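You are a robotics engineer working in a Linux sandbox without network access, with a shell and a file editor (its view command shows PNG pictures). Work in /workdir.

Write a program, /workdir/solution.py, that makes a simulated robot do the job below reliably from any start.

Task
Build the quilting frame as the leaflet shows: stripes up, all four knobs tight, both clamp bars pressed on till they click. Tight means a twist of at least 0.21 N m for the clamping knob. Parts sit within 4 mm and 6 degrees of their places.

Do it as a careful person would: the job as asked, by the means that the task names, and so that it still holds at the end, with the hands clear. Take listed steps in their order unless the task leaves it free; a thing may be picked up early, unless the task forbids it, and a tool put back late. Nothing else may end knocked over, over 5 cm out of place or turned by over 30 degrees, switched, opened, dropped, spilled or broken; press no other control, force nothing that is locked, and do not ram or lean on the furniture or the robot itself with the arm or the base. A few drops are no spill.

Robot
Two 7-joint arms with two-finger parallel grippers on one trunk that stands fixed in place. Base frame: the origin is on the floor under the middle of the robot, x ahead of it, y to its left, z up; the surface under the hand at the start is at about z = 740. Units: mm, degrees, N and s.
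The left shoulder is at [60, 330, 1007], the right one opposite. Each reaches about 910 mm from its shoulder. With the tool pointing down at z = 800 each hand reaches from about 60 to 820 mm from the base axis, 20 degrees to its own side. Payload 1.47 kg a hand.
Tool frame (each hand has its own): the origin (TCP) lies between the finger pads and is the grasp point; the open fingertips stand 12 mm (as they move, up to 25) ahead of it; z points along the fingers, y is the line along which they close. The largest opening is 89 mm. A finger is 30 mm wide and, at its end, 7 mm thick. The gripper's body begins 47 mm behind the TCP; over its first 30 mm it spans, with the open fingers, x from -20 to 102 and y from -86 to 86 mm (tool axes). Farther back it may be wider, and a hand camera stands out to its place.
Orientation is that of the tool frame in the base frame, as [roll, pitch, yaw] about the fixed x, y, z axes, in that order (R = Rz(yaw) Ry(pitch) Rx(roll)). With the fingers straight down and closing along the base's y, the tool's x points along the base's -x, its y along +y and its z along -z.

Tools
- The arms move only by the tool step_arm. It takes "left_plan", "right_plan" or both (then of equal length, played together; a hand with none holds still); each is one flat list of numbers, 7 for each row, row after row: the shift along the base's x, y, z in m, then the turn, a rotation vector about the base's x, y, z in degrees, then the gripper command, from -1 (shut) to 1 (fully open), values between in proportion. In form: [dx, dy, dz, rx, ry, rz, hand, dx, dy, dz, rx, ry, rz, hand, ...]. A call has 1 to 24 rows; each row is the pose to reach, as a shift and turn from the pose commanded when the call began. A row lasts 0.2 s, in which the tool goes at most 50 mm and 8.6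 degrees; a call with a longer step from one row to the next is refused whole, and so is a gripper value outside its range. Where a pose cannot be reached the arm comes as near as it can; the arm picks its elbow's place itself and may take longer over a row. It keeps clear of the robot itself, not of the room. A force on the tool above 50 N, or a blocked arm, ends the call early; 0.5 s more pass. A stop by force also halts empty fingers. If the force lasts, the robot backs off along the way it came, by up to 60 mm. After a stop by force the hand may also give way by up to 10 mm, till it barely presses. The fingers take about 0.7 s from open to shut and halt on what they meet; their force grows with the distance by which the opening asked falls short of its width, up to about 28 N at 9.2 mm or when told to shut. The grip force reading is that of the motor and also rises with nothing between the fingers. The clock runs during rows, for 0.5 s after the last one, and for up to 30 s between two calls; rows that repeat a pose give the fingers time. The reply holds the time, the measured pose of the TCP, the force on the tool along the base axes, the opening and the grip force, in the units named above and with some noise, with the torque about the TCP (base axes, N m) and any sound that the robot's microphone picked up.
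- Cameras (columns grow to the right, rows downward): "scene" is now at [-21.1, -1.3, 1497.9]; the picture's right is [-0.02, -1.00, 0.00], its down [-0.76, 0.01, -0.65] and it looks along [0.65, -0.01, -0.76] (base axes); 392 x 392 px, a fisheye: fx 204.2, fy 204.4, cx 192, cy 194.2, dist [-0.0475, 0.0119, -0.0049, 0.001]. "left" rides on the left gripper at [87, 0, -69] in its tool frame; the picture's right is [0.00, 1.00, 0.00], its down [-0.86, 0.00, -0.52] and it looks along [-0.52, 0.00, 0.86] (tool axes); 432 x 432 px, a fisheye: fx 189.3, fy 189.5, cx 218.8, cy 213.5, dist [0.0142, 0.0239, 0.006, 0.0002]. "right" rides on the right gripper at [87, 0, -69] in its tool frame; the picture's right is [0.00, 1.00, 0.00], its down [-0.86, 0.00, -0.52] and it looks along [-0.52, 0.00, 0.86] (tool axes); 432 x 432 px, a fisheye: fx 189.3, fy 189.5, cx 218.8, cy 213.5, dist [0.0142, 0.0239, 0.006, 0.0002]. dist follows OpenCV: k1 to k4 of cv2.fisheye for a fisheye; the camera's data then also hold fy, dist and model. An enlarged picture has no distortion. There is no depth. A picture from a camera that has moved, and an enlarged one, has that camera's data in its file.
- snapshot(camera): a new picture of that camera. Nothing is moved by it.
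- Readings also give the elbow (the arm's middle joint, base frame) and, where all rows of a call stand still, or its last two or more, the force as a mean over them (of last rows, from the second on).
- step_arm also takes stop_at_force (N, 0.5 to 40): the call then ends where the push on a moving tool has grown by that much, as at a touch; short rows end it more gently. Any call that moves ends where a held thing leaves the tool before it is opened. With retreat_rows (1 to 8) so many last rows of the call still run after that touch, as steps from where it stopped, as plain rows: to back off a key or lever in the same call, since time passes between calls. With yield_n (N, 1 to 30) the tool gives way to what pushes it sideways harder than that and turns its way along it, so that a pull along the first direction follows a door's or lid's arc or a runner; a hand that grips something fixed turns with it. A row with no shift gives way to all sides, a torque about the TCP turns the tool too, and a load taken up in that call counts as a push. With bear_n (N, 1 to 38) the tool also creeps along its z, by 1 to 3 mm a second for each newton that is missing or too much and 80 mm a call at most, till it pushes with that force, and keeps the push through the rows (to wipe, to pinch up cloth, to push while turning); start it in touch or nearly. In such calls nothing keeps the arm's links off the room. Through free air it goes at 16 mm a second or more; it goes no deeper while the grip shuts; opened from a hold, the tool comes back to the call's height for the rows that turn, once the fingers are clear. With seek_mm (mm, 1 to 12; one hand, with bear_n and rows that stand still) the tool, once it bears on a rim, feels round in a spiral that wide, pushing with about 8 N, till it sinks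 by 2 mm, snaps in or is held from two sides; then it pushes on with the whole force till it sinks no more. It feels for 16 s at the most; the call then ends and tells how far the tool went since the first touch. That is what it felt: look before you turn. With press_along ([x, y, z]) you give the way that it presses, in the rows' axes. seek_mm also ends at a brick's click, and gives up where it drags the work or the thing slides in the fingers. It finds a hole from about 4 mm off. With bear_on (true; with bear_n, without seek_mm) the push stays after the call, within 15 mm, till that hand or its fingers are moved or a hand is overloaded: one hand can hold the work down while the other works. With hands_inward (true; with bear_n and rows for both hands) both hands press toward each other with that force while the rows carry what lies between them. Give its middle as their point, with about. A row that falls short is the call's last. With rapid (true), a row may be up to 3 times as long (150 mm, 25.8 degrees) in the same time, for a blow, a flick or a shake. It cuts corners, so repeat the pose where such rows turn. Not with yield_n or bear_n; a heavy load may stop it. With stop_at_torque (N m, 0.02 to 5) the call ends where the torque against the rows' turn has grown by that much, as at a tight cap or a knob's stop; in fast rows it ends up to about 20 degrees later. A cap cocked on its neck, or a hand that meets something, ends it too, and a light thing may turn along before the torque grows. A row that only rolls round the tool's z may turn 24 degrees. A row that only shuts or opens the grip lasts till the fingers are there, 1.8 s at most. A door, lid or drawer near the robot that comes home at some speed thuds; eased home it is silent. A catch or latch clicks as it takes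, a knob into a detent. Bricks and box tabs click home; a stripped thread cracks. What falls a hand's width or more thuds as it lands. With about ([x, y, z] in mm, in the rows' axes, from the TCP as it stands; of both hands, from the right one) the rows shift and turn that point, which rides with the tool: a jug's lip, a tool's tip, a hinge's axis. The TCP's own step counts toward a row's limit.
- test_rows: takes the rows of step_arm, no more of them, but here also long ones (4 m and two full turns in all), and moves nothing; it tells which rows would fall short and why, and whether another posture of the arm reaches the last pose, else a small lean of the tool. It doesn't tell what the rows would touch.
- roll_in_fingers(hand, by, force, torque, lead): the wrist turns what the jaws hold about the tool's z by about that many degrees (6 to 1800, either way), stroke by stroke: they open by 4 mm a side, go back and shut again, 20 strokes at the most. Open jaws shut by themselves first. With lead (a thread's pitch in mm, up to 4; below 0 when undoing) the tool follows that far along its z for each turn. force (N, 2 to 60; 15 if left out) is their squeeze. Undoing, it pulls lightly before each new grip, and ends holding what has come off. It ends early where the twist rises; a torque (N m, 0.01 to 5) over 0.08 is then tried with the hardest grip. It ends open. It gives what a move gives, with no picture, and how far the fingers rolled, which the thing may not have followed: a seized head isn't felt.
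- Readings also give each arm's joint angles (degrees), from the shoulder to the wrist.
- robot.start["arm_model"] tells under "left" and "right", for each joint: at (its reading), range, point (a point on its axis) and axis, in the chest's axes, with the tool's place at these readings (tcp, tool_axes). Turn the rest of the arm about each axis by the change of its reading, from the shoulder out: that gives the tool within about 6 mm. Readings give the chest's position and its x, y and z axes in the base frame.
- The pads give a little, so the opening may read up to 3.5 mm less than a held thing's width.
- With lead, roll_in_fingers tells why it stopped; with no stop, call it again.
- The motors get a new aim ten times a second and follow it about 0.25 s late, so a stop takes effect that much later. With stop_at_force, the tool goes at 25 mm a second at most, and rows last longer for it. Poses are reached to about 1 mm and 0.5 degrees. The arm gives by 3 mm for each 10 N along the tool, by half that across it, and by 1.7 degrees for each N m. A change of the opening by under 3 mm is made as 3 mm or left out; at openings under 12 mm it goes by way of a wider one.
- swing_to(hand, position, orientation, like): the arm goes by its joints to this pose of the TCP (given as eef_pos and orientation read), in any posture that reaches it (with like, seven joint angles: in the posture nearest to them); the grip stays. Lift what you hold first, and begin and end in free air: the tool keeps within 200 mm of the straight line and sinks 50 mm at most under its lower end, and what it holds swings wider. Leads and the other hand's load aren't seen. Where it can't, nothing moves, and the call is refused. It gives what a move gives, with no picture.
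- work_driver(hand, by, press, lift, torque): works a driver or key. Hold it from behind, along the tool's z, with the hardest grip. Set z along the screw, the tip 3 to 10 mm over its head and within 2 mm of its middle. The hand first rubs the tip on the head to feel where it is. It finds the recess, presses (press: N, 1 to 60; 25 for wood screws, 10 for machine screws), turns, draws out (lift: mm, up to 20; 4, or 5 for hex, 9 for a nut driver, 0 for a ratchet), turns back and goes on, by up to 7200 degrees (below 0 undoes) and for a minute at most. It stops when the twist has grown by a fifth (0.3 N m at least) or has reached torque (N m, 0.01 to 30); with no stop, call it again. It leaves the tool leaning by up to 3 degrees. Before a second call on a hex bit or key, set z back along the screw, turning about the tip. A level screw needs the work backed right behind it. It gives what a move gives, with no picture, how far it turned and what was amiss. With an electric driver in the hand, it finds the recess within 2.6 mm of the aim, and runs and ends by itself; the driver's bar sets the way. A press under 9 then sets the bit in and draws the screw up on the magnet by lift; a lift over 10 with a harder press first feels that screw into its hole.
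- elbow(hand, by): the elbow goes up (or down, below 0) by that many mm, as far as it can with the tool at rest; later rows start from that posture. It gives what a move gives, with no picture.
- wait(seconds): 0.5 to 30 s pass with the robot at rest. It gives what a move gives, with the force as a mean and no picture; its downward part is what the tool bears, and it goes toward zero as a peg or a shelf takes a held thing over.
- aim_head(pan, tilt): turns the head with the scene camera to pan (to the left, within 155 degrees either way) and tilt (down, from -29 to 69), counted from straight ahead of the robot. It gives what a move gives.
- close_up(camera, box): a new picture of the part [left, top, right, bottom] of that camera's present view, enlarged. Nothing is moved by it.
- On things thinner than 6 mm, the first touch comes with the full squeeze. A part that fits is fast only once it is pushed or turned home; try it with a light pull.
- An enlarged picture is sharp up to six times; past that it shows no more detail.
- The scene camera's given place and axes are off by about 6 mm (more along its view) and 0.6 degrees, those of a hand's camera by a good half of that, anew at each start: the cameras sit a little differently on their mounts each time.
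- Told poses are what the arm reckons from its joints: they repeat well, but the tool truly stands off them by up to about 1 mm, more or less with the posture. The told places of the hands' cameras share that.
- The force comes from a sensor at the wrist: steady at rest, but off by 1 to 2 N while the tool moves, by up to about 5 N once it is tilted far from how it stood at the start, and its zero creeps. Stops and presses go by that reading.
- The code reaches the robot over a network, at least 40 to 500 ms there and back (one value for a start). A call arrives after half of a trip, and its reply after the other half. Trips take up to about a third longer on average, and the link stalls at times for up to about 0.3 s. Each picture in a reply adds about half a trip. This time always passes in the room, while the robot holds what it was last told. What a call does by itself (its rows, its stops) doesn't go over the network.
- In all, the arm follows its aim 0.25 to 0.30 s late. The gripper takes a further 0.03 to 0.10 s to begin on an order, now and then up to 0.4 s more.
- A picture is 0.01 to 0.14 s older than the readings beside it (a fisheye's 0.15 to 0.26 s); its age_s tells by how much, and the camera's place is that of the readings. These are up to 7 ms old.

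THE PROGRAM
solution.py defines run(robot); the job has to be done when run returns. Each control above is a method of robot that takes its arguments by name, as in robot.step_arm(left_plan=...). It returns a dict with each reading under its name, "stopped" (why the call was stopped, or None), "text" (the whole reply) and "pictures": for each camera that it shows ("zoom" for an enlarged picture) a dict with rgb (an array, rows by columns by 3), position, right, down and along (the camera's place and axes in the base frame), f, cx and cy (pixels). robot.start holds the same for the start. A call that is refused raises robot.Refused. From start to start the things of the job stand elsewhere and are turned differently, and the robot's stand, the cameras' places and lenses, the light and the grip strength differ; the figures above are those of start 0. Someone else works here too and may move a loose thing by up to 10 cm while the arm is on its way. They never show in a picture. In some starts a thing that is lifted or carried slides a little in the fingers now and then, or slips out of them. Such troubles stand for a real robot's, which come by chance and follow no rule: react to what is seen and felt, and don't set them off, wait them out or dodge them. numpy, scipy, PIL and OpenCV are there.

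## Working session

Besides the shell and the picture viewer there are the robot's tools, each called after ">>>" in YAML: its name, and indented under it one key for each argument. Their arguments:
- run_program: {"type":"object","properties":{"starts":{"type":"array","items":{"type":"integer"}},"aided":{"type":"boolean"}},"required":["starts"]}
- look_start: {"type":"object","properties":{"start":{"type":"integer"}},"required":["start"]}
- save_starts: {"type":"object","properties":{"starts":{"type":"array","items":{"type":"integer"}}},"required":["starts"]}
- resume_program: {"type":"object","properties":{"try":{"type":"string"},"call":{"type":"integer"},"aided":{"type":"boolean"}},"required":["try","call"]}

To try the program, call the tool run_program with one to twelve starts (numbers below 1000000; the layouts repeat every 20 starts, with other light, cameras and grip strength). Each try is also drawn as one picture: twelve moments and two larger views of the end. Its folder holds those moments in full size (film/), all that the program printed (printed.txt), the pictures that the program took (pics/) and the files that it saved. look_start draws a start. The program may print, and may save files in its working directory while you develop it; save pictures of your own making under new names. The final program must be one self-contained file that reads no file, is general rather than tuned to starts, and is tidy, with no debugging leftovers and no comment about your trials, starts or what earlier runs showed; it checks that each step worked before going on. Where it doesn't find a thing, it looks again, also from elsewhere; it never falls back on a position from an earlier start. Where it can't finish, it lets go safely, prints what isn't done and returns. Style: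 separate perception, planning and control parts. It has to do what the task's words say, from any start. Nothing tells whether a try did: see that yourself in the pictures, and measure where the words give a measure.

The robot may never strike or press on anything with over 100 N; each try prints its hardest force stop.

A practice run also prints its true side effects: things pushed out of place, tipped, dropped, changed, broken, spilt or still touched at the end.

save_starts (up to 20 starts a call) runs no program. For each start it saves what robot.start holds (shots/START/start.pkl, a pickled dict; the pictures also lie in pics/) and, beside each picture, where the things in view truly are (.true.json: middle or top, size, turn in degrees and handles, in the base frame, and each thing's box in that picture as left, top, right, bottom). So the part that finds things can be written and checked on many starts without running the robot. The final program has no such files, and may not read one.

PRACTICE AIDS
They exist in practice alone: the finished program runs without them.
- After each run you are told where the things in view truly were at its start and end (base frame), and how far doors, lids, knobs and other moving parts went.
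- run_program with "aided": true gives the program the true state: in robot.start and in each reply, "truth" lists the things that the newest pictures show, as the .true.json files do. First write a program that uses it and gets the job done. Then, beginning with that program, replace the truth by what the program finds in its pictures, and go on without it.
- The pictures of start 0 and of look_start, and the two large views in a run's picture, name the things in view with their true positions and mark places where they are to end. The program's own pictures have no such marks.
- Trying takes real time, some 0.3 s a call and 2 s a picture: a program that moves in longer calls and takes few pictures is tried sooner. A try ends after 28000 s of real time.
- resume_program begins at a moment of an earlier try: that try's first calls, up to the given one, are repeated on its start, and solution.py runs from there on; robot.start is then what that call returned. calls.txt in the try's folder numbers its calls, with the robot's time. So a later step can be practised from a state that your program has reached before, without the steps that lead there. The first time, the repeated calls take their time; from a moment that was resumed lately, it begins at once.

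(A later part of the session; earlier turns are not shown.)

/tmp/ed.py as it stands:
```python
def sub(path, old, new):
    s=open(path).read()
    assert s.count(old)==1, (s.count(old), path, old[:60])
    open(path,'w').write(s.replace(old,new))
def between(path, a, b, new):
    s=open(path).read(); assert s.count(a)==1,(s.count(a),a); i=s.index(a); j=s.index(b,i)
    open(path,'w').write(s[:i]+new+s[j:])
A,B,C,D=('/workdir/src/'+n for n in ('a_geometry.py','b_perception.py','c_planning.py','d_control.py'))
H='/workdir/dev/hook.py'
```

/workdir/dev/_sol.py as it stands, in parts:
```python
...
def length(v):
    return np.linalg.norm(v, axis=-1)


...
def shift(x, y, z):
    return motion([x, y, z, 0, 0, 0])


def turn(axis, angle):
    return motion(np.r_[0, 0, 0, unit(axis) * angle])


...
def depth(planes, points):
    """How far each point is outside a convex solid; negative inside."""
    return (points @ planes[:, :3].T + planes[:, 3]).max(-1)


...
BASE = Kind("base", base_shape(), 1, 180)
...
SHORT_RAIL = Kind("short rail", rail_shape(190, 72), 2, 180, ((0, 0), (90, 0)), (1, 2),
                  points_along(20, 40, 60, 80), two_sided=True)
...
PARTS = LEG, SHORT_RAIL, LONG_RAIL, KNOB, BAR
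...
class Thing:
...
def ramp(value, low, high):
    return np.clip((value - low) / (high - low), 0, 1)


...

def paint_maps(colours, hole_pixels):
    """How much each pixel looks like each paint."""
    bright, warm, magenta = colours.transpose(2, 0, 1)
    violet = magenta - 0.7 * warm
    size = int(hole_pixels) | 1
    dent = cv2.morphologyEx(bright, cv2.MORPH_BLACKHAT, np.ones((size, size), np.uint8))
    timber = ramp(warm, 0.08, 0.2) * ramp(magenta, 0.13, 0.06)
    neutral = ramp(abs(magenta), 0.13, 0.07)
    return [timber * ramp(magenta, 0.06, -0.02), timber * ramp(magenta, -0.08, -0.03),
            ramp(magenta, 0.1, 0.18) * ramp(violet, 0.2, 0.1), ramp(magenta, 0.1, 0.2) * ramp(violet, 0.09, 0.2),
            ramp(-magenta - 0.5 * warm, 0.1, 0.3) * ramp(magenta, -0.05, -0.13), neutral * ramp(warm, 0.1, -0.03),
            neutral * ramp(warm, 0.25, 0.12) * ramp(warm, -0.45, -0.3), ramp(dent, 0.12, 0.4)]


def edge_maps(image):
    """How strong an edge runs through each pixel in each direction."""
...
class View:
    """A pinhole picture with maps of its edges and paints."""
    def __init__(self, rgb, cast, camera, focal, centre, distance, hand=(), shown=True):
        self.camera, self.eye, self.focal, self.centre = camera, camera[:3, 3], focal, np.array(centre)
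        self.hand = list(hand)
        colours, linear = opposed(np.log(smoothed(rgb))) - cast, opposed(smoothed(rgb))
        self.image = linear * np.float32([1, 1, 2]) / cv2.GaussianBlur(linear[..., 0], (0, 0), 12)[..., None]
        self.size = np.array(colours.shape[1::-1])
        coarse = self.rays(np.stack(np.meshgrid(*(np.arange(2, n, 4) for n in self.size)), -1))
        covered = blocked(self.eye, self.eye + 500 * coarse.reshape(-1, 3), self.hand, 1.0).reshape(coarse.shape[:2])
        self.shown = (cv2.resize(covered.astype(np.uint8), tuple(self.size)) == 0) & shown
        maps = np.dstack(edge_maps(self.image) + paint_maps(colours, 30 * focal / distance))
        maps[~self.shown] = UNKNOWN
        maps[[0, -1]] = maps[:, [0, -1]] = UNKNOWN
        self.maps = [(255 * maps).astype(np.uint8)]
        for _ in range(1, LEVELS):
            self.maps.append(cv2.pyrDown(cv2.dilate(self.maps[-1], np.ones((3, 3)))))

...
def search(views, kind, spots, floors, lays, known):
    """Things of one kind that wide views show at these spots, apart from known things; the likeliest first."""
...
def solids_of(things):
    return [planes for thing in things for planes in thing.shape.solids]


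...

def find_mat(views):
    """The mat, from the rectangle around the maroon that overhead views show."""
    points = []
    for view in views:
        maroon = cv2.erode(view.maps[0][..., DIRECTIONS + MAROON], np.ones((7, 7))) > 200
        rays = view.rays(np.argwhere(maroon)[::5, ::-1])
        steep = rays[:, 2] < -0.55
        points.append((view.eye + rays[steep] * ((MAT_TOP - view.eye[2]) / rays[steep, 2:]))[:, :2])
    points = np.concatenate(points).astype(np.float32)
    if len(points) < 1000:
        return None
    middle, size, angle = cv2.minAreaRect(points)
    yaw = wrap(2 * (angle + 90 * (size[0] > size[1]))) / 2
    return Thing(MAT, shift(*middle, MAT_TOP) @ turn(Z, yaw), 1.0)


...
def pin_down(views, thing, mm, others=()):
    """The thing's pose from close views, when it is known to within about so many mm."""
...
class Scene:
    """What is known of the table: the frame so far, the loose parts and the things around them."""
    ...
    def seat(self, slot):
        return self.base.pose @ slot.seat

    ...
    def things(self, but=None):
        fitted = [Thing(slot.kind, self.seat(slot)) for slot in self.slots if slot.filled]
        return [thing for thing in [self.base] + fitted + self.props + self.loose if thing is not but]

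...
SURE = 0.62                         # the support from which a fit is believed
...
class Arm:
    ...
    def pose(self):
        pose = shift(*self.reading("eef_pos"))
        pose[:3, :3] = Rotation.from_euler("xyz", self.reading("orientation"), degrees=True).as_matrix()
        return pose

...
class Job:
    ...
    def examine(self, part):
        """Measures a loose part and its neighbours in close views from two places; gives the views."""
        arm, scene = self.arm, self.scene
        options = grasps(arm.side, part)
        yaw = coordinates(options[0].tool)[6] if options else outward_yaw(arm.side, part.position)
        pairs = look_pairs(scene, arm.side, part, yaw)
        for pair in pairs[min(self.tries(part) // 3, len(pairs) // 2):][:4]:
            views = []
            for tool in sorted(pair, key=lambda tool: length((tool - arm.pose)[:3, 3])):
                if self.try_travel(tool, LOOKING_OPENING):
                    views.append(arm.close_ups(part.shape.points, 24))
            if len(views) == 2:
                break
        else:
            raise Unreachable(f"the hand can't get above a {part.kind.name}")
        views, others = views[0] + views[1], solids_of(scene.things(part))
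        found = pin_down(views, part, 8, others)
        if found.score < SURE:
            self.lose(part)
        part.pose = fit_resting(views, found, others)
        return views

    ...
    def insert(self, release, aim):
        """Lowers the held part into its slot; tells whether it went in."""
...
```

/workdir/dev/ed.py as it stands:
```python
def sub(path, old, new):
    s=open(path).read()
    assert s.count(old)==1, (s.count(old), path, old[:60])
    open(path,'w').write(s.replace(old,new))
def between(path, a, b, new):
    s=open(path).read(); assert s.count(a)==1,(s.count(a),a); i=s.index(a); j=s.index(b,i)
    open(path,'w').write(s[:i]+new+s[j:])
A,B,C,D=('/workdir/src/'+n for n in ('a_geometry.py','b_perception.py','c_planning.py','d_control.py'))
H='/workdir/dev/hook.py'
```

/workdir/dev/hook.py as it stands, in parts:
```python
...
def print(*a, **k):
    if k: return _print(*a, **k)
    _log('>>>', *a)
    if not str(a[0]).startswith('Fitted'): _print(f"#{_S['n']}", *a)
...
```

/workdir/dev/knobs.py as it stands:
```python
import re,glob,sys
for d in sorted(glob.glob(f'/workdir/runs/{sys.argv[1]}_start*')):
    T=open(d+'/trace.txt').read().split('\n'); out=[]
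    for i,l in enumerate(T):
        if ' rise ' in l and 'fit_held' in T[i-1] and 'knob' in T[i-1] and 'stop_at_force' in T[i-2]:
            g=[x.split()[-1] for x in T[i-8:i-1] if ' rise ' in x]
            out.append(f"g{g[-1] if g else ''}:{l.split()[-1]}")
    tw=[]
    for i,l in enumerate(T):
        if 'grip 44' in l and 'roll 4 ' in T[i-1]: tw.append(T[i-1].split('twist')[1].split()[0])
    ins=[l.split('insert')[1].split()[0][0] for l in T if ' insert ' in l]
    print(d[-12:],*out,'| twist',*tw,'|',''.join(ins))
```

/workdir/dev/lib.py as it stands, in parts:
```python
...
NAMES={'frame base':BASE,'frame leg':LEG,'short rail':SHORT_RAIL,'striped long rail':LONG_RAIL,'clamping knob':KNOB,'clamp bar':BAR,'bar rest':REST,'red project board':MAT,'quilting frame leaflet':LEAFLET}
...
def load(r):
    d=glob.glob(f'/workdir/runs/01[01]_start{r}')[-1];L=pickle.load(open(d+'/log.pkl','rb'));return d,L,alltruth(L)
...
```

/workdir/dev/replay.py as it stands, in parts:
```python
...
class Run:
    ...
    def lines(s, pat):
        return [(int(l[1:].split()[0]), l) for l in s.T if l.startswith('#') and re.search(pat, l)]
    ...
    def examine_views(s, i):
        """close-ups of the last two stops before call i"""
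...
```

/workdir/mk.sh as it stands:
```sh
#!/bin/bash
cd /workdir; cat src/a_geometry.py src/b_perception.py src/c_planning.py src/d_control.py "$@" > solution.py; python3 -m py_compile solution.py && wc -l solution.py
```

```bash
cd /workdir && cat > dev/clip_scan.py <<'E'
import glob, cv2, numpy as np, os, sys
from multiprocessing import Pool
def one(d):
    fs = sorted(glob.glob(d + '/pics/*_zoom.png'))[::6]
    if len(fs) < 10: return None
    ims = [cv2.imread(f)[::4, ::4] for f in fs]
    c = np.array([np.mean(i[..., 1:].min(2) > 248) for i in ims]); b = np.array([np.median(i) for i in ims])
    return os.path.basename(d), c.mean(), np.percentile(c, 90), b.min(), np.median(b), b.max()
with Pool(4) as p: r = [x for x in p.map(one, sorted(glob.glob('/workdir/runs/*'))) if x]
seen = set()
for x in sorted(r, key=lambda x: -x[1]):
    s = x[0].split('start')[-1]
    if s in seen: continue
    seen.add(s)
    if len(seen) < 16: print(x[0], *(f'{v:.3f}' for v in x[1:3]), *(int(v) for v in x[3:]))
print(len(seen), 'starts'); print('darkest'); [print(x[0], *(int(v) for v in x[3:])) for x in sorted(r, key=lambda x: x[4])[:5]]
E
time python3 dev/clip_scan.py; df -h /workdir | tail -1
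```

```text
035_start301 0.096 0.251 50 112 229
016_start7 0.046 0.127 56 106 233
031_start213 0.030 0.089 62 110 195
034_start313 0.007 0.035 53 89 154
034_start319 0.007 0.015 47 96 197
016_start14 0.007 0.020 54 95 176
027_start200 0.006 0.021 51 86 188
035_start308 0.005 0.027 46 84 153
026_start108 0.005 0.020 51 93 153
033_start216 0.004 0.010 50 90 142
031_start211 0.003 0.013 48 82 184
016_start9 0.003 0.008 52 105 178
034_start315 0.003 0.007 58 81 136
034_start314 0.002 0.007 46 83 150
034_start311 0.002 0.009 44 102 182
84 starts
darkest
034_start312 36 60 106
021_start46 38 61 142
033_start214 29 61 136
019_start16 35 61 125
015_start0 36 62 128
/dev/vda        252G  7.5G   74G  10% /
real	0m14.262s
user	0m22.505s
sys	0m1.101s
```

```bash
cd /workdir && cat dev/lib.py | head -40; ls shots | tr '\n' ' '; ls shots/1 shots/1/pics; head -c 600 shots/1/pics/*scene.true.json; grep -h "pin_down" runs/033_start212/trace.txt | head -5
```

```text
import sys,time;sys.path.insert(0,'/workdir/dev')
from util import *
import pickle,glob
exec(open('/workdir/src/a_geometry.py').read());exec(open('/workdir/src/b_perception.py').read());exec(open('/workdir/src/c_planning.py').read());exec(open('/workdir/src/d_control.py').read())
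np.set_printoptions(precision=2,suppress=True,linewidth=200)
NAMES={'frame base':BASE,'frame leg':LEG,'short rail':SHORT_RAIL,'striped long rail':LONG_RAIL,'clamping knob':KNOB,'clamp bar':BAR,'bar rest':REST,'red project board':MAT,'quilting frame leaflet':LEAFLET}
_init=View.__init__
def _keep(self,rgb,*a,**k): self.rgb=rgb;_init(self,rgb,*a,**k)
View.__init__=_keep
def toolpose(l):
    T=np.eye(4);T[:3,:3]=l['R'];T[:3,3]=l['p'];return T
def alltruth(L):
    T={}
    for l in L:
        for t in l['truth'] or []: T[(t['name'],tuple(np.round(np.array(t['centre'])/6)))]=t
    return [t for t in T.values() if t['name'] in NAMES]
def draw(view,things,rgb=None,s=1.5,others=()):
    if rgb is None:
        rgb=view.rgb
    im=cv2.resize((np.sqrt(rgb[:,:,::-1]/255)*255).astype(np.uint8),None,fx=s,fy=s,interpolation=cv2.INTER_CUBIC)
    for t in things:
        e=view.visible(t.kind.shape,t.pose,others).edges
        for u,v in (view.project(carry(t.pose,e[:,0]))+.5)*s-.5: cv2.circle(im,(int(u*8),int(v*8)),8,(0,255,0) if t.score>.5 else (0,0,255),-1,cv2.LINE_AA,3)
        u,v=view.project(t.position)*s;cv2.putText(im,f'{t.kind.name[:3]}{t.score:.2f}',(int(u)+8,int(v)),0,.45,(0,255,255),1)
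    return im
def closeview(l,corr=np.eye(4),cast=0,dist=200):
    pic=l['pic'];return View(pic['rgb'],cast,camera_pose(pic)@corr,pic['f'],(pic['cx'],pic['cy']),dist,hand_shape(round(l['opening'])).at(toolpose(l)).solids[:8])
def load(r):
    d=glob.glob(f'/workdir/runs/01[01]_start{r}')[-1];L=pickle.load(open(d+'/log.pkl','rb'));return d,L,alltruth(L)
RUNS=[3,8,20,25,26,27,29,33,34,35,36,37,38,39]
0 1 10 11 12 13 14 15 16 17 18 19 2 3 4 5 6 7 8 9 shots/1:
pics
start.pkl

shots/1/pics:
000_left.json
000_left.png
000_left.true.json
000_right.json
000_right.png
000_right.true.json
000_scene.json
000_scene.png
000_scene.true.json
{"time_s": 0.0, "things": [{"name": "frame base", "centre": [437.0, -65.0, 759.0], "size": [280.0, 190.0, 22.0], "yaw": 87.0, "tilt": 0, "foot_top_z": [748.0, 770.0], "box": [169, 223, 242, 265]}, {"name": "frame leg", "centre": [484.0, 104.0, 802.0], "size": [20.0, 20.0, 109.0], "yaw": -91.0, "tilt": 0, "foot_top_z": [748.0, 857.0], "box": [161, 221, 168, 238]}, {"name": "frame leg", "centre": [477.0, -276.0, 802.0], "size": [20.0, 20.0, 109.0], "yaw": -91.0, "tilt": 0, "foot_top_z": [748.0, 857.0], "box": [247, 219, 257, 237]}, {"name": "frame leg", "centre": [409.0, 105.0, 802.0], "size": [#52 t114 pin_down 0.91 leg at [ 564.2 -209.5  802.8] tilt 0.1 
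#83 t154 pin_down 0.97 leg at [562.7 172.5 803. ] tilt 0.1 
#114 t194 pin_down 0.95 leg at [ 489.2 -210.2  802.3] tilt 0.1 
#145 t234 pin_down 0.98 leg at [487.4 171.8 802.3] tilt 0.1 
#183 t289 pin_down 0.89 short rail at [ 499.7 -269.8  755.8] tilt 0.6 
```

```bash
cd /workdir && python3 - <<'E'
import sys; sys.path.insert(0, 'dev')
from ed import *
sub(B, '''def paint_maps(colours, hole_pixels):
    """How much each pixel looks like each paint."""
''', '''def paint_maps(colours, glare, hole_pixels):
    """How much each pixel looks like each paint; what glare has washed out may well be pale wood."""
''')
sub(B, '''    return [timber * ramp(magenta, 0.06, -0.02), timber * ramp(magenta, -0.08, -0.03),
''', '''    return [np.maximum(timber * ramp(magenta, 0.06, -0.02), 0.9 * glare), timber * ramp(magenta, -0.08, -0.03),
''')
sub(B, '''        maps = np.dstack(edge_maps(self.image) + paint_maps(colours, 30 * focal / distance))
''', '''        glare = ramp(rgb[..., :2].min(2).astype(np.float32), 235, 250)
        maps = np.dstack(edge_maps(self.image) + paint_maps(colours, glare, 30 * focal / distance))
''')
E
cat src/a_geometry.py src/b_perception.py src/c_planning.py src/d_control.py > dev/_sol.py && python3 dev/t_glare.py
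```

```text
/workdir/runs/035_start301/pics/000_left.png cast [0.         0.08361876 0.01948428]
217 220 score 0.77 [420.2 162.8 754.4]
   edges 0.81 paint [0.85] top rgb [[253, 246, 186], [255, 254, 205], [255, 255, 226]]
   edges 0.73 paint [0.84] top rgb [[252, 252, 215], [255, 255, 239], [255, 255, 255]]
238 241 score 0.75 [420.2 163.1 755. ]
   edges 0.78 paint [0.82] top rgb [[253, 253, 195], [255, 255, 218], [255, 255, 238]]
   edges 0.73 paint [0.85] top rgb [[253, 252, 211], [255, 255, 234], [255, 255, 253]]
254 257 score 0.75 [420.4 163.4 754.9]
   edges 0.76 paint [0.82] top rgb [[252, 232, 175], [255, 250, 198], [255, 255, 213]]
   edges 0.74 paint [0.89] top rgb [[252, 253, 207], [255, 255, 229], [255, 255, 251]]
277 280 score 0.74 [420.3 163.5 754.9]
   edges 0.77 paint [0.81] top rgb [[253, 246, 185], [255, 254, 209], [255, 255, 225]]
   edges 0.71 paint [0.83] top rgb [[252, 252, 204], [255, 255, 225], [255, 255, 244]]
```

```bash
cd /workdir/dev && cat > t_gain.py <<'E'
from replay import *
import json
GLARE = [1.0]
_pm = paint_maps
def paint_maps(c, g, h): return _pm(c, g * GLARE[0], h)
def brighter(v, gain):
    rgb = np.clip(v.rgb.astype(np.float32) * gain, 0, 255).astype(np.uint8)
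    return View(rgb, v.cast_, v.camera, v.focal, v.centre, 200, v.hand)
_i2 = View.__init__
def _k2(self, rgb, cast, *a, **k): self.cast_ = cast; _i2(self, rgb, cast, *a, **k)
View.__init__ = _k2
def wood_level(views, pose, kind):
    return np.median([np.percentile(v.rgb[..., 1], 93) for v in views])
for name in sys.argv[1:]:
    R = Run(name); layout = int(name.split('start')[1]) % 20
    truth = [t for f in glob.glob(f'/workdir/shots/{layout}/pics/*.true.json') for t in json.load(open(f))['things']]
    done = Counter()
    for i, l in R.lines('pin_down'):
        m = re.search(r'pin_down ([\d.]+) ([a-z ]+) at \[(.*?)\]', l); kind = next(k for k in PARTS if k.name == m[2]); at = np.array(m[3].split(), float)
        ts = [t for t in truth if NAMES.get(t['name']) is kind and length(at - t['centre']) < 8]
        if float(m[1]) < 0.62 or not ts or done[kind] >= 2: continue
        done[kind] += 1
        start = Thing(kind, shift(*at) @ turn(Z, ts[0]['yaw']))
        views = R.examine_views(i); GLARE[0] = 1; ref = pin_down(views, start, 8)
        out = f'{name[-8:]} {kind.name:10s} ref {ref.score:.2f}'
        level = wood_level(views, ref.pose, kind)
        for target in (300, 380):
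            for g in (0, 1):
                GLARE[0] = g; f = pin_down([brighter(v, target / level) for v in views], start, 8)
                flip = ' FLIP' if f.pose[:3, 2] @ ref.pose[:3, 2] < 0.8 and not kind.two_sided else '     '
                out += f" | {target}{'n' if g else 'o'} {f.score:.2f} d{length(f.position - ref.position):4.1f}{flip}"
        print(out, flush=True)
E
ls -d ../runs/033_* ../runs/031_*; export OMP_NUM_THREADS=1 OPENBLAS_NUM_THREADS=1; (timeout 550 python3 t_gain.py 033_start212 033_start216 > g1.txt 2>&1 &) ; timeout 550 python3 t_gain.py 033_start213 033_start217 > g2.txt 2>&1; sleep 10; cat g1.txt g2.txt
```

```text
../runs/031_start201
../runs/031_start205
../runs/031_start209
../runs/031_start210
../runs/031_start211
../runs/031_start212
../runs/031_start213
../runs/031_start215
../runs/033_start201
../runs/033_start205
../runs/033_start209
../runs/033_start212
../runs/033_start213
../runs/033_start214
../runs/033_start216
../runs/033_start217
start212 leg        ref 0.91 | 300o 0.93 d 0.3      | 300n 0.93 d 0.2      | 380o 0.81 d 0.2      | 380n 0.82 d 0.3     
start212 leg        ref 0.97 | 300o 0.97 d 0.0      | 300n 0.97 d 0.0      | 380o 0.96 d 0.0      | 380n 0.96 d 0.0     
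start212 short rail ref 0.89 | 300o 0.87 d 0.2      | 300n 0.87 d 0.3      | 380o 0.85 d 0.9      | 380n 0.86 d 0.7     
start212 short rail ref 0.92 | 300o 0.92 d 0.0      | 300n 0.93 d 0.0      | 380o 0.96 d 0.1      | 380n 0.96 d 0.2     
start212 long rail  ref 0.94 | 300o 0.96 d 0.1      | 300n 0.96 d 0.1      | 380o 0.95 d 0.1      | 380n 0.95 d 0.1     
start212 long rail  ref 0.89 | 300o 0.84 d 0.3      | 300n 0.84 d 0.3      | 380o 0.74 d 0.3      | 380n 0.74 d 0.3     
start212 knob       ref 0.96 | 300o 0.94 d 0.3      | 300n 0.96 d 0.2      | 380o 0.95 d 0.3      | 380n 0.97 d 0.2     
start212 knob       ref 0.93 | 300o 0.93 d 0.2      | 300n 0.94 d 0.0      | 380o 0.93 d 0.4      | 380n 0.93 d 0.2     
start212 clamp bar  ref 0.92 | 300o 0.92 d 0.3      | 300n 0.92 d 0.3      | 380o 0.82 d 1.0      | 380n 0.86 d 1.0     
start212 clamp bar  ref 0.82 | 300o 0.86 d 0.1      | 300n 0.83 d 0.2      | 380o 0.87 d 0.5      | 380n 0.89 d 0.5     
start216 leg        ref 0.98 | 300o 0.98 d 0.0      | 300n 0.98 d 0.0      | 380o 0.82 d 0.1      | 380n 0.82 d 0.1     
start216 leg        ref 0.98 | 300o 0.95 d 0.1      | 300n 0.95 d 0.2      | 380o 0.81 d 0.1      | 380n 0.81 d 0.1     
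start216 short rail ref 0.89 | 300o 0.89 d 0.1      | 300n 0.89 d 0.0      | 380o 0.95 d 0.2      | 380n 0.94 d 0.2     
start216 short rail ref 0.80 | 300o 0.79 d 0.1      | 300n 0.79 d 0.2      | 380o 0.76 d 0.7      | 380n 0.76 d 0.7     
start216 long rail  ref 0.94 | 300o 0.93 d 0.0      | 300n 0.93 d 0.0      | 380o 0.93 d 0.1      | 380n 0.93 d 0.1     
start216 long rail  ref 0.95 | 300o 0.95 d 0.1      | 300n 0.96 d 0.0      | 380o 0.93 d 0.1      | 380n 0.93 d 0.1     
start216 knob       ref 0.97 | 300o 0.97 d 0.1      | 300n 0.96 d 0.1      | 380o 0.96 d 0.2      | 380n 0.97 d 0.1     
start216 knob       ref 0.98 | 300o 0.85 d 0.3      | 300n 0.85 d 0.2      | 380o 0.76 d 0.2      | 380n 0.76 d 0.2     
start216 clamp bar  ref 0.83 | 300o 0.81 d 0.1      | 300n 0.81 d 0.2      | 380o 0.72 d 0.7      | 380n 0.73 d 1.5     
start216 clamp bar  ref 1.00 | 300o 1.00 d 0.2      | 300n 0.94 d 0.6      | 380o 0.34 d 0.7 FLIP | 380n 0.35 d 0.9 FLIP
start213 leg        ref 0.97 | 300o 0.86 d 0.3      | 300n 0.87 d 0.2      | 380o 0.69 d 0.1      | 380n 0.69 d 0.3     
start213 leg        ref 0.97 | 300o 0.87 d 0.2      | 300n 0.87 d 0.2      | 380o 0.69 d 0.3      | 380n 0.69 d 0.2     
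start213 short rail ref 0.81 | 300o 0.82 d 0.1      | 300n 0.82 d 0.0      | 380o 0.81 d 0.2      | 380n 0.81 d 0.2     
start213 short rail ref 0.91 | 300o 0.90 d 0.1      | 300n 0.90 d 0.1      | 380o 0.94 d 0.2      | 380n 0.92 d 0.2     
start213 long rail  ref 0.94 | 300o 0.93 d 0.0      | 300n 0.93 d 0.0      | 380o 0.93 d 0.0      | 380n 0.93 d 0.0     
start213 long rail  ref 0.94 | 300o 0.94 d 0.0      | 300n 0.94 d 0.0      | 380o 0.92 d 0.1      | 380n 0.92 d 0.1     
start213 knob       ref 0.94 | 300o 0.93 d 0.2      | 300n 0.94 d 0.1      | 380o 0.94 d 0.1      | 380n 0.94 d 0.1     
start213 knob       ref 0.96 | 300o 0.96 d 0.5      | 300n 0.97 d 0.1      | 380o 0.94 d 0.6      | 380n 0.93 d 0.1     
start213 clamp bar  ref 0.95 | 300o 0.89 d 0.2      | 300n 0.92 d 0.2      | 380o 0.91 d 0.8      | 380n 0.94 d 0.8     
start213 clamp bar  ref 0.71 | 300o 0.78 d 0.0      | 300n 0.78 d 0.2      | 380o 0.78 d 1.0      | 380n 0.77 d 0.8     
start217 leg        ref 0.97 | 300o 0.96 d 0.1      | 300n 0.96 d 0.0      | 380o 0.87 d 0.0      | 380n 0.87 d 0.0     
start217 leg        ref 0.98 | 300o 0.98 d 0.0      | 300n 0.98 d 0.0      | 380o 0.89 d 0.1      | 380n 0.89 d 0.1     
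start217 short rail ref 0.94 | 300o 0.97 d 0.1      | 300n 0.98 d 0.1      | 380o 0.98 d 0.1      | 380n 0.98 d 0.1     
start217 short rail ref 0.80 | 300o 0.80 d 0.1      | 300n 0.80 d 0.0      | 380o 0.81 d 0.2      | 380n 0.80 d 0.3     
start217 long rail  ref 0.91 | 300o 0.90 d 0.0      | 300n 0.90 d 0.0      | 380o 0.88 d 0.0      | 380n 0.88 d 0.0     
start217 long rail  ref 0.91 | 300o 0.91 d 0.0      | 300n 0.91 d 0.0      | 380o 0.89 d 0.0      | 380n 0.89 d 0.0     
start217 knob       ref 0.91 | 300o 0.92 d 0.2      | 300n 0.91 d 0.2      | 380o 0.91 d 0.2      | 380n 0.92 d 0.1     
start217 knob       ref 0.95 | 300o 0.95 d 0.6      | 300n 0.96 d 0.1      | 380o 0.73 d 0.5      | 380n 0.74 d 0.2     
start217 clamp bar  ref 1.00 | 300o 1.00 d 0.4      | 300n 1.00 d 0.4      | 380o 0.42 d 0.9 FLIP | 380n 0.43 d 1.0 FLIP
start217 clamp bar  ref 0.92 | 300o 0.89 d 0.1      | 300n 0.91 d 0.1      | 380o 0.91 d 0.7      | 380n 0.91 d 0.7     
```

```bash
cd /workdir && python3 - <<'E'
import sys; sys.path.insert(0, 'dev')
from ed import *
sub(B, '''def find_mat(views):
''', '''def is_known(thing, known):
    """Whether a thing has its middle inside a known one of its kind, and so is that very one."""
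    alike = [other for other in known if other.kind is thing.kind]
    return any(depth(planes, thing.position) < 0 for planes in solids_of(alike))


def find_mat(views):
''')
sub(D, '''        if found.score < SURE:
''', '''        if found.score < SURE or is_known(found, scene.things(part)):
''')
E
cd dev && python3 - <<'E'
from lib import *
sc = Scene(Thing(BASE, shift(437, -65, 759) @ turn(Z, -3)))
for s in sc.slots: s.filled = True
for s in sc.slots:
    here = Thing(s.kind, sc.seat(s) @ shift(1, 1, 1))
    a = is_known(here, sc.things()); s.filled = False; b = is_known(here, sc.things()); s.filled = True
    print(s.kind.name, a, b, end=' | ')
r = Thing(SHORT_RAIL, shift(400, 0, 754))
print('\nbeside', is_known(Thing(SHORT_RAIL, shift(400, 26, 754)), [r]), 'on top', is_known(Thing(SHORT_RAIL, shift(400, 0, 766)), [r]))
E
cd .. && ./mk.sh dev/hook.py; awk 'length > 120' src/*.py
```

```text
leg True False | leg True False | leg True False | leg True False | short rail True False | short rail True False | long rail True False | long rail True False | knob True False | knob True False | knob True False | knob True False | clamp bar True False | clamp bar True False | 
beside False on top False
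2182 solution.py
```

>>> run_program:
  starts: [301,7,400,402,403,404,406,408]

```text
start 301: the program ran to its end; ended at 1182 s after 776 calls; force stops 0; side effects: none; picture: runs/036_start301/film.png
truly, at the start (base frame, mm): frame base middle [437.0, -65.0, 759.0], turned 87.0 degrees; frame leg middle [484.0, 104.0, 802.0], turned -91.0 degrees; frame leg middle [477.0, -276.0, 802.0], turned -91.0 degrees; frame leg middle [409.0, 105.0, 802.0], turned -91.0 degrees; frame leg middle [402.0, -274.0, 802.0], turned -91.0 degrees; short rail middle [420.0, 165.0, 754.0], turned -1.0 degrees; striped long rail middle [382.0, 226.0, 754.0], turned -1.0 degrees; short rail middle [411.0, -335.0, 754.0], turned -1.0 degrees; striped long rail middle [370.0, -394.0, 754.0], turned -1.0 degrees; clamping knob middle [275.0, -210.0, 756.0], turned 72.0 degrees; clamping knob middle [345.0, -263.0, 756.0], turned 126.0 degrees; clamping knob middle [231.0, 48.0, 756.0], turned 28.0 degrees; clamping knob middle [221.0, -151.0, 756.0], turned 59.0 degrees; clamp bar middle [463.0, 307.0, 763.0], turned -12.0 degrees; clamp bar middle [438.0, -490.0, 756.0], turned -24.0 degrees; red project board middle [376.0, -84.0, 744.0], turned -91.0 degrees
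truly, at the end (base frame, mm): frame base middle [438.0, -65.0, 759.0], turned 87.0 degrees; frame leg middle [516.0, 46.0, 808.0], turned -94.0 degrees; frame leg middle [504.0, -183.0, 808.0], turned -94.0 degrees; frame leg middle [372.0, 54.0, 808.0], turned -95.0 degrees; frame leg middle [361.0, -176.0, 808.0], turned -94.0 degrees; short rail middle [445.0, 50.0, 835.0], turned -3.0 degrees; striped long rail middle [366.0, -60.0, 847.0], turned -93.0 degrees; short rail middle [432.0, -180.0, 835.0], turned -3.0 degrees; striped long rail middle [509.0, -69.0, 847.0], turned 87.0 degrees; clamping knob middle [361.0, -176.0, 861.0], turned 142.0 degrees; clamping knob middle [504.0, -183.0, 861.0], turned -36.0 degrees; clamping knob middle [372.0, 54.0, 861.0], turned 167.0 degrees; clamping knob middle [516.0, 46.0, 861.0], turned -145.0 degrees; clamp bar middle [366.0, -60.0, 855.0], turned -93.0 degrees; clamp bar middle [509.0, -69.0, 855.0], turned 87.0 degrees; bar rest middle [389.0, -459.0, 755.0], turned -91.0 degrees
#776 The quilting frame is built.

start 7: the program ran to its end; ended at 1414 s after 855 calls; force stops 0; side effects: none; picture: runs/036_start7/film.png
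truly, at the start (base frame, mm): frame base middle [573.0, -28.0, 759.0], turned -90.0 degrees; frame leg middle [633.0, 162.0, 802.0], turned -90.0 degrees; frame leg middle [633.0, -218.0, 802.0], turned -90.0 degrees; frame leg middle [558.0, 162.0, 802.0], turned -90.0 degrees; frame leg middle [558.0, -218.0, 802.0], turned -90.0 degrees; short rail middle [424.0, 206.0, 754.0], turned -2.0 degrees; striped long rail middle [528.0, 282.0, 754.0], turned 0.0 degrees; short rail middle [568.0, -278.0, 754.0], turned 0.0 degrees; striped long rail middle [672.0, -329.0, 754.0], turned 176.0 degrees; clamping knob middle [599.0, 216.0, 756.0], turned 133.0 degrees; clamping knob middle [380.0, -192.0, 756.0], turned 34.0 degrees; clamping knob middle [399.0, 7.0, 756.0], turned -19.0 degrees; clamping knob middle [507.0, -209.0, 756.0], turned -17.0 degrees; clamp bar middle [476.0, 397.0, 757.0], turned 51.0 degrees; clamp bar middle [518.0, -458.0, 754.0], turned 27.0 degrees; bar rest middle [548.0, 347.0, 755.0], turned -90.0 degrees
truly, at the end (base frame, mm): frame base middle [575.0, -28.0, 759.0], turned -90.0 degrees; frame leg middle [647.0, 87.0, 808.0], turned -91.0 degrees; frame leg middle [647.0, -143.0, 808.0], turned -92.0 degrees; frame leg middle [503.0, 87.0, 808.0], turned -91.0 degrees; frame leg middle [503.0, -143.0, 808.0], turned -91.0 degrees; short rail middle [575.0, 87.0, 835.0], turned 0.0 degrees; striped long rail middle [503.0, -29.0, 847.0], turned -90.0 degrees; short rail middle [575.0, -143.0, 835.0], turned 0.0 degrees; striped long rail middle [647.0, -28.0, 847.0], turned -90.0 degrees; clamping knob middle [647.0, 87.0, 861.0], turned -108.0 degrees; clamping knob middle [503.0, -143.0, 861.0], turned 129.0 degrees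; clamping knob middle [503.0, 87.0, 861.0], turned 132.0 degrees; clamping knob middle [647.0, -143.0, 861.0], turned 171.0 degrees; clamp bar middle [647.0, -28.0, 855.0], turned 90.0 degrees; clamp bar middle [503.0, -29.0, 855.0], turned 90.0 degrees; bar rest middle [548.0, 347.0, 755.0], turned -90.0 degrees
#855 The quilting frame is built.

start 400: the program ran to its end; ended at 1376 s after 794 calls; force stops 0; side effects: none; picture: runs/036_start400/film.png
truly, at the start (base frame, mm): frame base middle [473.0, -178.0, 759.0], turned -90.0 degrees; frame leg middle [533.0, 12.0, 802.0], turned -90.0 degrees; frame leg middle [533.0, -368.0, 802.0], turned -90.0 degrees; frame leg middle [458.0, 12.0, 802.0], turned -90.0 degrees; frame leg middle [458.0, -368.0, 802.0], turned -90.0 degrees; short rail middle [512.0, 65.0, 754.0], turned -177.0 degrees; striped long rail middle [428.0, 132.0, 754.0], turned 0.0 degrees; short rail middle [482.0, -416.0, 754.0], turned -1.0 degrees; striped long rail middle [428.0, -488.0, 754.0], turned 0.0 degrees; clamping knob middle [308.0, 67.0, 756.0], turned 63.0 degrees; clamping knob middle [316.0, -164.0, 756.0], turned 20.0 degrees; clamping knob middle [292.0, -227.0, 756.0], turned -34.0 degrees; clamping knob middle [254.0, -299.0, 755.0], turned -85.0 degrees; clamp bar middle [546.0, 209.0, 759.0], turned 16.0 degrees; clamp bar middle [540.0, -564.0, 760.0], turned -173.0 degrees; quilting frame leaflet middle [718.0, -212.0, 873.0], turned -91.0 degrees
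truly, at the end (base frame, mm): frame base middle [474.0, -176.0, 759.0], turned -90.0 degrees; frame leg middle [547.0, -62.0, 808.0], turned -92.0 degrees; frame leg middle [545.0, -292.0, 808.0], turned -92.0 degrees; frame leg middle [403.0, -61.0, 808.0], turned -91.0 degrees; frame leg middle [401.0, -291.0, 808.0], turned -91.0 degrees; short rail middle [475.0, -62.0, 835.0], turned 180.0 degrees; striped long rail middle [402.0, -177.0, 847.0], turned 90.0 degrees; short rail middle [473.0, -292.0, 835.0], turned 0.0 degrees; striped long rail middle [546.0, -177.0, 847.0], turned 89.0 degrees; clamping knob middle [547.0, -62.0, 861.0], turned 148.0 degrees; clamping knob middle [403.0, -61.0, 861.0], turned -3.0 degrees; clamping knob middle [401.0, -291.0, 861.0], turned 42.0 degrees; clamping knob middle [545.0, -292.0, 861.0], turned 146.0 degrees; clamp bar middle [402.0, -177.0, 855.0], turned -90.0 degrees; clamp bar middle [546.0, -177.0, 855.0], turned -91.0 degrees; bar rest middle [448.0, -553.0, 755.0], turned -90.0 degrees
#794 The quilting frame is built.

start 402: the program ran to its end; ended at 1166 s after 788 calls; force stops 0; side effects: none; picture: runs/036_start402/film.png
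truly, at the start (base frame, mm): frame base middle [570.0, -126.0, 759.0], turned -90.0 degrees; frame leg middle [631.0, 64.0, 802.0], turned -90.0 degrees; frame leg middle [628.0, -316.0, 802.0], turned -90.0 degrees; frame leg middle [556.0, 64.0, 802.0], turned -90.0 degrees; frame leg middle [553.0, -316.0, 802.0], turned -90.0 degrees; short rail middle [566.0, 124.0, 754.0], turned 0.0 degrees; striped long rail middle [527.0, 184.0, 754.0], turned 0.0 degrees; short rail middle [563.0, -376.0, 754.0], turned 0.0 degrees; striped long rail middle [522.0, -436.0, 754.0], turned 0.0 degrees; clamping knob middle [429.0, -136.0, 756.0], turned 176.0 degrees; clamping knob middle [413.0, -28.0, 756.0], turned 11.0 degrees; clamping knob middle [409.0, 47.0, 756.0], turned -16.0 degrees; clamping knob middle [376.0, -299.0, 756.0], turned 42.0 degrees; clamp bar middle [593.0, 272.0, 760.0], turned 151.0 degrees; clamp bar middle [489.0, -506.0, 764.0], turned 11.0 degrees; red project board middle [525.0, -126.0, 744.0], turned -90.0 degrees
truly, at the end (base frame, mm): frame base middle [570.0, -125.0, 759.0], turned -91.0 degrees; frame leg middle [644.0, -11.0, 808.0], turned -92.0 degrees; frame leg middle [641.0, -241.0, 808.0], turned -92.0 degrees; frame leg middle [500.0, -9.0, 808.0], turned -92.0 degrees; frame leg middle [497.0, -239.0, 808.0], turned -93.0 degrees; short rail middle [572.0, -11.0, 835.0], turned -1.0 degrees; striped long rail middle [498.0, -125.0, 847.0], turned -91.0 degrees; short rail middle [568.0, -240.0, 835.0], turned 0.0 degrees; striped long rail middle [642.0, -127.0, 847.0], turned 89.0 degrees; clamping knob middle [641.0, -241.0, 861.0], turned 158.0 degrees; clamping knob middle [500.0, -9.0, 861.0], turned -22.0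 degrees; clamping knob middle [644.0, -11.0, 861.0], turned 145.0 degrees; clamping knob middle [497.0, -239.0, 861.0], turned 167.0 degrees; clamp bar middle [498.0, -125.0, 855.0], turned 89.0 degrees; clamp bar middle [642.0, -127.0, 855.0], turned 89.0 degrees; bar rest middle [542.0, -501.0, 755.0], turned -90.0 degrees
#788 The quilting frame is built.

start 403: the program ran to its end; ended at 1228 s after 860 calls; force stops 0; side effects: none; picture: runs/036_start403/film.png
truly, at the start (base frame, mm): frame base middle [570.0, 14.0, 759.0], turned -88.0 degrees; frame leg middle [624.0, 206.0, 802.0], turned -88.0 degrees; frame leg middle [635.0, -174.0, 802.0], turned -88.0 degrees; frame leg middle [549.0, 204.0, 802.0], turned -88.0 degrees; frame leg middle [560.0, -176.0, 802.0], turned -88.0 degrees; short rail middle [558.0, 264.0, 754.0], turned 2.0 degrees; striped long rail middle [516.0, 323.0, 754.0], turned 2.0 degrees; short rail middle [572.0, -236.0, 754.0], turned 2.0 degrees; striped long rail middle [533.0, -297.0, 754.0], turned 2.0 degrees; clamping knob middle [391.0, 216.0, 756.0], turned -127.0 degrees; clamping knob middle [384.0, 6.0, 756.0], turned -78.0 degrees; clamping knob middle [406.0, 115.0, 756.0], turned -6.0 degrees; clamping knob middle [389.0, 60.0, 756.0], turned 71.0 degrees; clamp bar middle [560.0, 419.0, 756.0], turned -139.0 degrees; clamp bar middle [484.0, -418.0, 750.0], turned 176.0 degrees; red project board middle [525.0, 13.0, 744.0], turned -88.0 degrees
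truly, at the end (base frame, mm): frame base middle [571.0, 15.0, 759.0], turned -89.0 degrees; frame leg middle [640.0, 131.0, 808.0], turned -90.0 degrees; frame leg middle [645.0, -98.0, 808.0], turned -90.0 degrees; frame leg middle [496.0, 128.0, 808.0], turned -90.0 degrees; frame leg middle [501.0, -102.0, 808.0], turned -89.0 degrees; short rail middle [567.0, 130.0, 835.0], turned 2.0 degrees; striped long rail middle [642.0, 16.0, 847.0], turned -89.0 degrees; short rail middle [573.0, -101.0, 835.0], turned 1.0 degrees; striped long rail middle [499.0, 13.0, 847.0], turned 91.0 degrees; clamping knob middle [640.0, 131.0, 861.0], turned -23.0 degrees; clamping knob middle [501.0, -102.0, 861.0], turned 17.0 degrees; clamping knob middle [496.0, 128.0, 861.0], turned 37.0 degrees; clamping knob middle [645.0, -98.0, 861.0], turned 154.0 degrees; clamp bar middle [642.0, 16.0, 855.0], turned 91.0 degrees; clamp bar middle [499.0, 13.0, 855.0], turned 91.0 degrees; bar rest middle [534.0, 388.0, 755.0], turned -88.0 degrees
#860 The quilting frame is built.

start 404: the program ran to its end; ended at 1190 s after 827 calls; force stops 0; side effects: none; picture: runs/036_start404/film.png
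truly, at the start (base frame, mm): frame base middle [412.0, -54.0, 759.0], turned -90.0 degrees; frame leg middle [472.0, 136.0, 802.0], turned -90.0 degrees; frame leg middle [472.0, -244.0, 802.0], turned -90.0 degrees; frame leg middle [397.0, 136.0, 802.0], turned -90.0 degrees; frame leg middle [397.0, -244.0, 802.0], turned -90.0 degrees; short rail middle [407.0, 196.0, 754.0], turned 0.0 degrees; striped long rail middle [252.0, 292.0, 754.0], turned 89.0 degrees; short rail middle [407.0, -304.0, 754.0], turned 0.0 degrees; striped long rail middle [367.0, -364.0, 754.0], turned 0.0 degrees; clamping knob middle [302.0, 144.0, 756.0], turned 12.0 degrees; clamping knob middle [346.0, -260.0, 756.0], turned -93.0 degrees; clamping knob middle [217.0, 107.0, 756.0], turned -63.0 degrees; clamping knob middle [284.0, -37.0, 756.0], turned 162.0 degrees; clamp bar middle [380.0, 346.0, 756.0], turned -151.0 degrees; clamp bar middle [296.0, -419.0, 763.0], turned 6.0 degrees; red project board middle [367.0, -54.0, 744.0], turned -90.0 degrees
truly, at the end (base frame, mm): frame base middle [415.0, -53.0, 759.0], turned -91.0 degrees; frame leg middle [488.0, 61.0, 808.0], turned -92.0 degrees; frame leg middle [485.0, -169.0, 808.0], turned -92.0 degrees; frame leg middle [344.0, 63.0, 808.0], turned -92.0 degrees; frame leg middle [341.0, -168.0, 808.0], turned -92.0 degrees; short rail middle [417.0, 62.0, 835.0], turned -1.0 degrees; striped long rail middle [343.0, -52.0, 847.0], turned 89.0 degrees; short rail middle [413.0, -169.0, 835.0], turned -1.0 degrees; striped long rail middle [486.0, -55.0, 847.0], turned 90.0 degrees; clamping knob middle [488.0, 61.0, 861.0], turned -148.0 degrees; clamping knob middle [485.0, -169.0, 861.0], turned 131.0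 degrees; clamping knob middle [344.0, 63.0, 861.0], turned 40.0 degrees; clamping knob middle [341.0, -168.0, 861.0], turned 133.0 degrees; clamp bar middle [486.0, -55.0, 855.0], turned 90.0 degrees; clamp bar middle [343.0, -52.0, 855.0], turned 89.0 degrees; bar rest middle [387.0, 321.0, 755.0], turned -90.0 degrees
#827 The quilting frame is built.

start 406: the program ran to its end; ended at 1211 s after 825 calls; force stops 0; side effects: none; picture: runs/036_start406/film.png
truly, at the start (base frame, mm): frame base middle [475.0, 24.0, 759.0], turned -90.0 degrees; frame leg middle [536.0, 213.0, 802.0], turned -90.0 degrees; frame leg middle [534.0, -167.0, 802.0], turned -90.0 degrees; frame leg middle [461.0, 214.0, 802.0], turned -90.0 degrees; frame leg middle [459.0, -166.0, 802.0], turned -90.0 degrees; short rail middle [461.0, 302.0, 754.0], turned -18.0 degrees; striped long rail middle [269.0, 206.0, 751.0], turned -90.0 degrees; short rail middle [469.0, -226.0, 754.0], turned 0.0 degrees; striped long rail middle [429.0, -286.0, 754.0], turned 0.0 degrees; clamping knob middle [339.0, 113.0, 756.0], turned -115.0 degrees; clamping knob middle [320.0, 207.0, 756.0], turned -21.0 degrees; clamping knob middle [324.0, 54.0, 756.0], turned -173.0 degrees; clamping knob middle [288.0, -75.0, 756.0], turned 47.0 degrees; clamp bar middle [346.0, 402.0, 762.0], turned -157.0 degrees; clamp bar middle [394.0, -388.0, 756.0], turned 26.0 degrees; bar rest middle [452.0, 399.0, 755.0], turned -90.0 degrees
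truly, at the end (base frame, mm): frame base middle [476.0, 25.0, 759.0], turned -91.0 degrees; frame leg middle [551.0, 138.0, 808.0], turned -93.0 degrees; frame leg middle [545.0, -92.0, 808.0], turned -91.0 degrees; frame leg middle [407.0, 141.0, 808.0], turned -93.0 degrees; frame leg middle [401.0, -89.0, 808.0], turned -93.0 degrees; short rail middle [479.0, 140.0, 835.0], turned -1.0 degrees; striped long rail middle [404.0, 26.0, 847.0], turned -91.0 degrees; short rail middle [473.0, -90.0, 835.0], turned -1.0 degrees; striped long rail middle [547.0, 23.0, 847.0], turned 88.0 degrees; clamping knob middle [551.0, 138.0, 861.0], turned 147.0 degrees; clamping knob middle [407.0, 141.0, 861.0], turned 71.0 degrees; clamping knob middle [545.0, -92.0, 861.0], turned -154.0 degrees; clamping knob middle [401.0, -89.0, 861.0], turned 160.0 degrees; clamp bar middle [404.0, 26.0, 855.0], turned 89.0 degrees; clamp bar middle [547.0, 23.0, 855.0], turned 88.0 degrees; bar rest middle [448.0, -351.0, 755.0], turned -90.0 degrees
#825 The quilting frame is built.

start 408: the program ran to its end; ended at 1226 s after 894 calls; force stops 0; side effects: none; picture: runs/036_start408/film.png
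truly, at the start (base frame, mm): frame base middle [527.0, -23.0, 759.0], turned -90.0 degrees; frame leg middle [586.0, 168.0, 802.0], turned -90.0 degrees; frame leg middle [588.0, -212.0, 802.0], turned -90.0 degrees; frame leg middle [511.0, 167.0, 802.0], turned -90.0 degrees; frame leg middle [513.0, -213.0, 802.0], turned -90.0 degrees; short rail middle [521.0, 227.0, 754.0], turned 0.0 degrees; striped long rail middle [481.0, 287.0, 754.0], turned 0.0 degrees; short rail middle [524.0, -273.0, 754.0], turned 0.0 degrees; striped long rail middle [484.0, -333.0, 754.0], turned 0.0 degrees; clamping knob middle [332.0, -249.0, 756.0], turned -26.0 degrees; clamping knob middle [376.0, -120.0, 756.0], turned -34.0 degrees; clamping knob middle [385.0, 89.0, 756.0], turned -130.0 degrees; clamping knob middle [418.0, -202.0, 756.0], turned -79.0 degrees; clamp bar middle [561.0, 392.0, 754.0], turned 156.0 degrees; clamp bar middle [456.0, -470.0, 750.0], turned 165.0 degrees; bar rest middle [501.0, 352.0, 755.0], turned -90.0 degrees
truly, at the end (base frame, mm): frame base middle [528.0, -23.0, 759.0], turned -90.0 degrees; frame leg middle [599.0, 93.0, 808.0], turned -91.0 degrees; frame leg middle [601.0, -137.0, 808.0], turned -91.0 degrees; frame leg middle [455.0, 92.0, 808.0], turned -91.0 degrees; frame leg middle [457.0, -138.0, 808.0], turned -90.0 degrees; short rail middle [526.0, 93.0, 835.0], turned 0.0 degrees; striped long rail middle [456.0, -23.0, 847.0], turned -90.0 degrees; short rail middle [529.0, -138.0, 835.0], turned 1.0 degrees; striped long rail middle [599.0, -22.0, 847.0], turned 91.0 degrees; clamping knob middle [457.0, -138.0, 861.0], turned 103.0 degrees; clamping knob middle [599.0, 93.0, 861.0], turned -144.0 degrees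; clamping knob middle [455.0, 92.0, 861.0], turned 116.0 degrees; clamping knob middle [601.0, -137.0, 861.0], turned 146.0 degrees; clamp bar middle [456.0, -23.0, 855.0], turned 90.0 degrees; clamp bar middle [599.0, -22.0, 855.0], turned -89.0 degrees; bar rest middle [501.0, 352.0, 755.0], turned -90.0 degrees
#894 The quilting frame is built.
```

```bash
cd /workdir && ./mk.sh && rm -rf src_036 && cp -r src src_036 && diff runs/034_start312/solution.py solution.py; grep -nE "open\(|pickle|truth|practice|debug|TODO" solution.py; awk 'length > 120' solution.py; python3 -m pyflakes solution.py 2>&1 | head; python3 dev/knobs.py 036 | tail -45 | cut -c1-170; for d in runs/036_*; do echo -n "$d clicks: "; grep -ciE "click|snap" $d/trace.txt; done
```

```text
2097 solution.py
380,381c380,381
< def paint_maps(colours, hole_pixels):
<     """How much each pixel looks like each paint."""
---
> def paint_maps(colours, glare, hole_pixels):
>     """How much each pixel looks like each paint; what glare has washed out may well be pale wood."""
388c388
<     return [timber * ramp(magenta, 0.06, -0.02), timber * ramp(magenta, -0.08, -0.03),
---
>     return [np.maximum(timber * ramp(magenta, 0.06, -0.02), 0.9 * glare), timber * ramp(magenta, -0.08, -0.03),
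439c439,440
<         maps = np.dstack(edge_maps(self.image) + paint_maps(colours, 30 * focal / distance))
---
>         glare = ramp(rgb[..., :2].min(2).astype(np.float32), 235, 250)
>         maps = np.dstack(edge_maps(self.image) + paint_maps(colours, glare, 30 * focal / distance))
731a733,738
> def is_known(thing, known):
>     """Whether a thing has its middle inside a known one of its kind, and so is that very one."""
>     alike = [other for other in known if other.kind is thing.kind]
>     return any(depth(planes, thing.position) < 0 for planes in solids_of(alike))
> 
> 
1801c1808
<         if found.score < SURE:
---
>         if found.score < SURE or is_known(found, scene.things(part)):
python3.13: No module named pyflakes
036_start301 | twist 0.33 0.45 0.43 0.40 | TTTTTTTTTTTTTT
036_start400 | twist 0.47 0.42 0.45 0.51 | FTTTTTTTTTTTTTT
036_start402 | twist 0.44 0.41 0.46 0.44 | FFFTTTTTTTTTTTTTT
036_start403 | twist 0.45 0.40 0.43 0.49 0.46 | TFTTTTTTTTTTFTTFT
036_start404 | twist 0.40 0.46 0.51 0.40 | TTTTTTTTTTTTFTFT
036_start406 | twist 0.36 0.37 0.53 0.44 | FTTTFTTTTFFFTTTTTTT
036_start408 | twist 0.37 0.46 0.42 0.48 | FFFTTTTTTTTTTTTTFT
s/036_start7 | twist 0.37 0.39 0.40 0.46 | TTTFTTTTTTTTTTFT
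runs/036_start301 clicks: 2
runs/036_start400 clicks: 2
runs/036_start402 clicks: 2
runs/036_start403 clicks: 2
runs/036_start404 clicks: 2
runs/036_start406 clicks: 2
runs/036_start408 clicks: 2
runs/036_start7 clicks: 2
```

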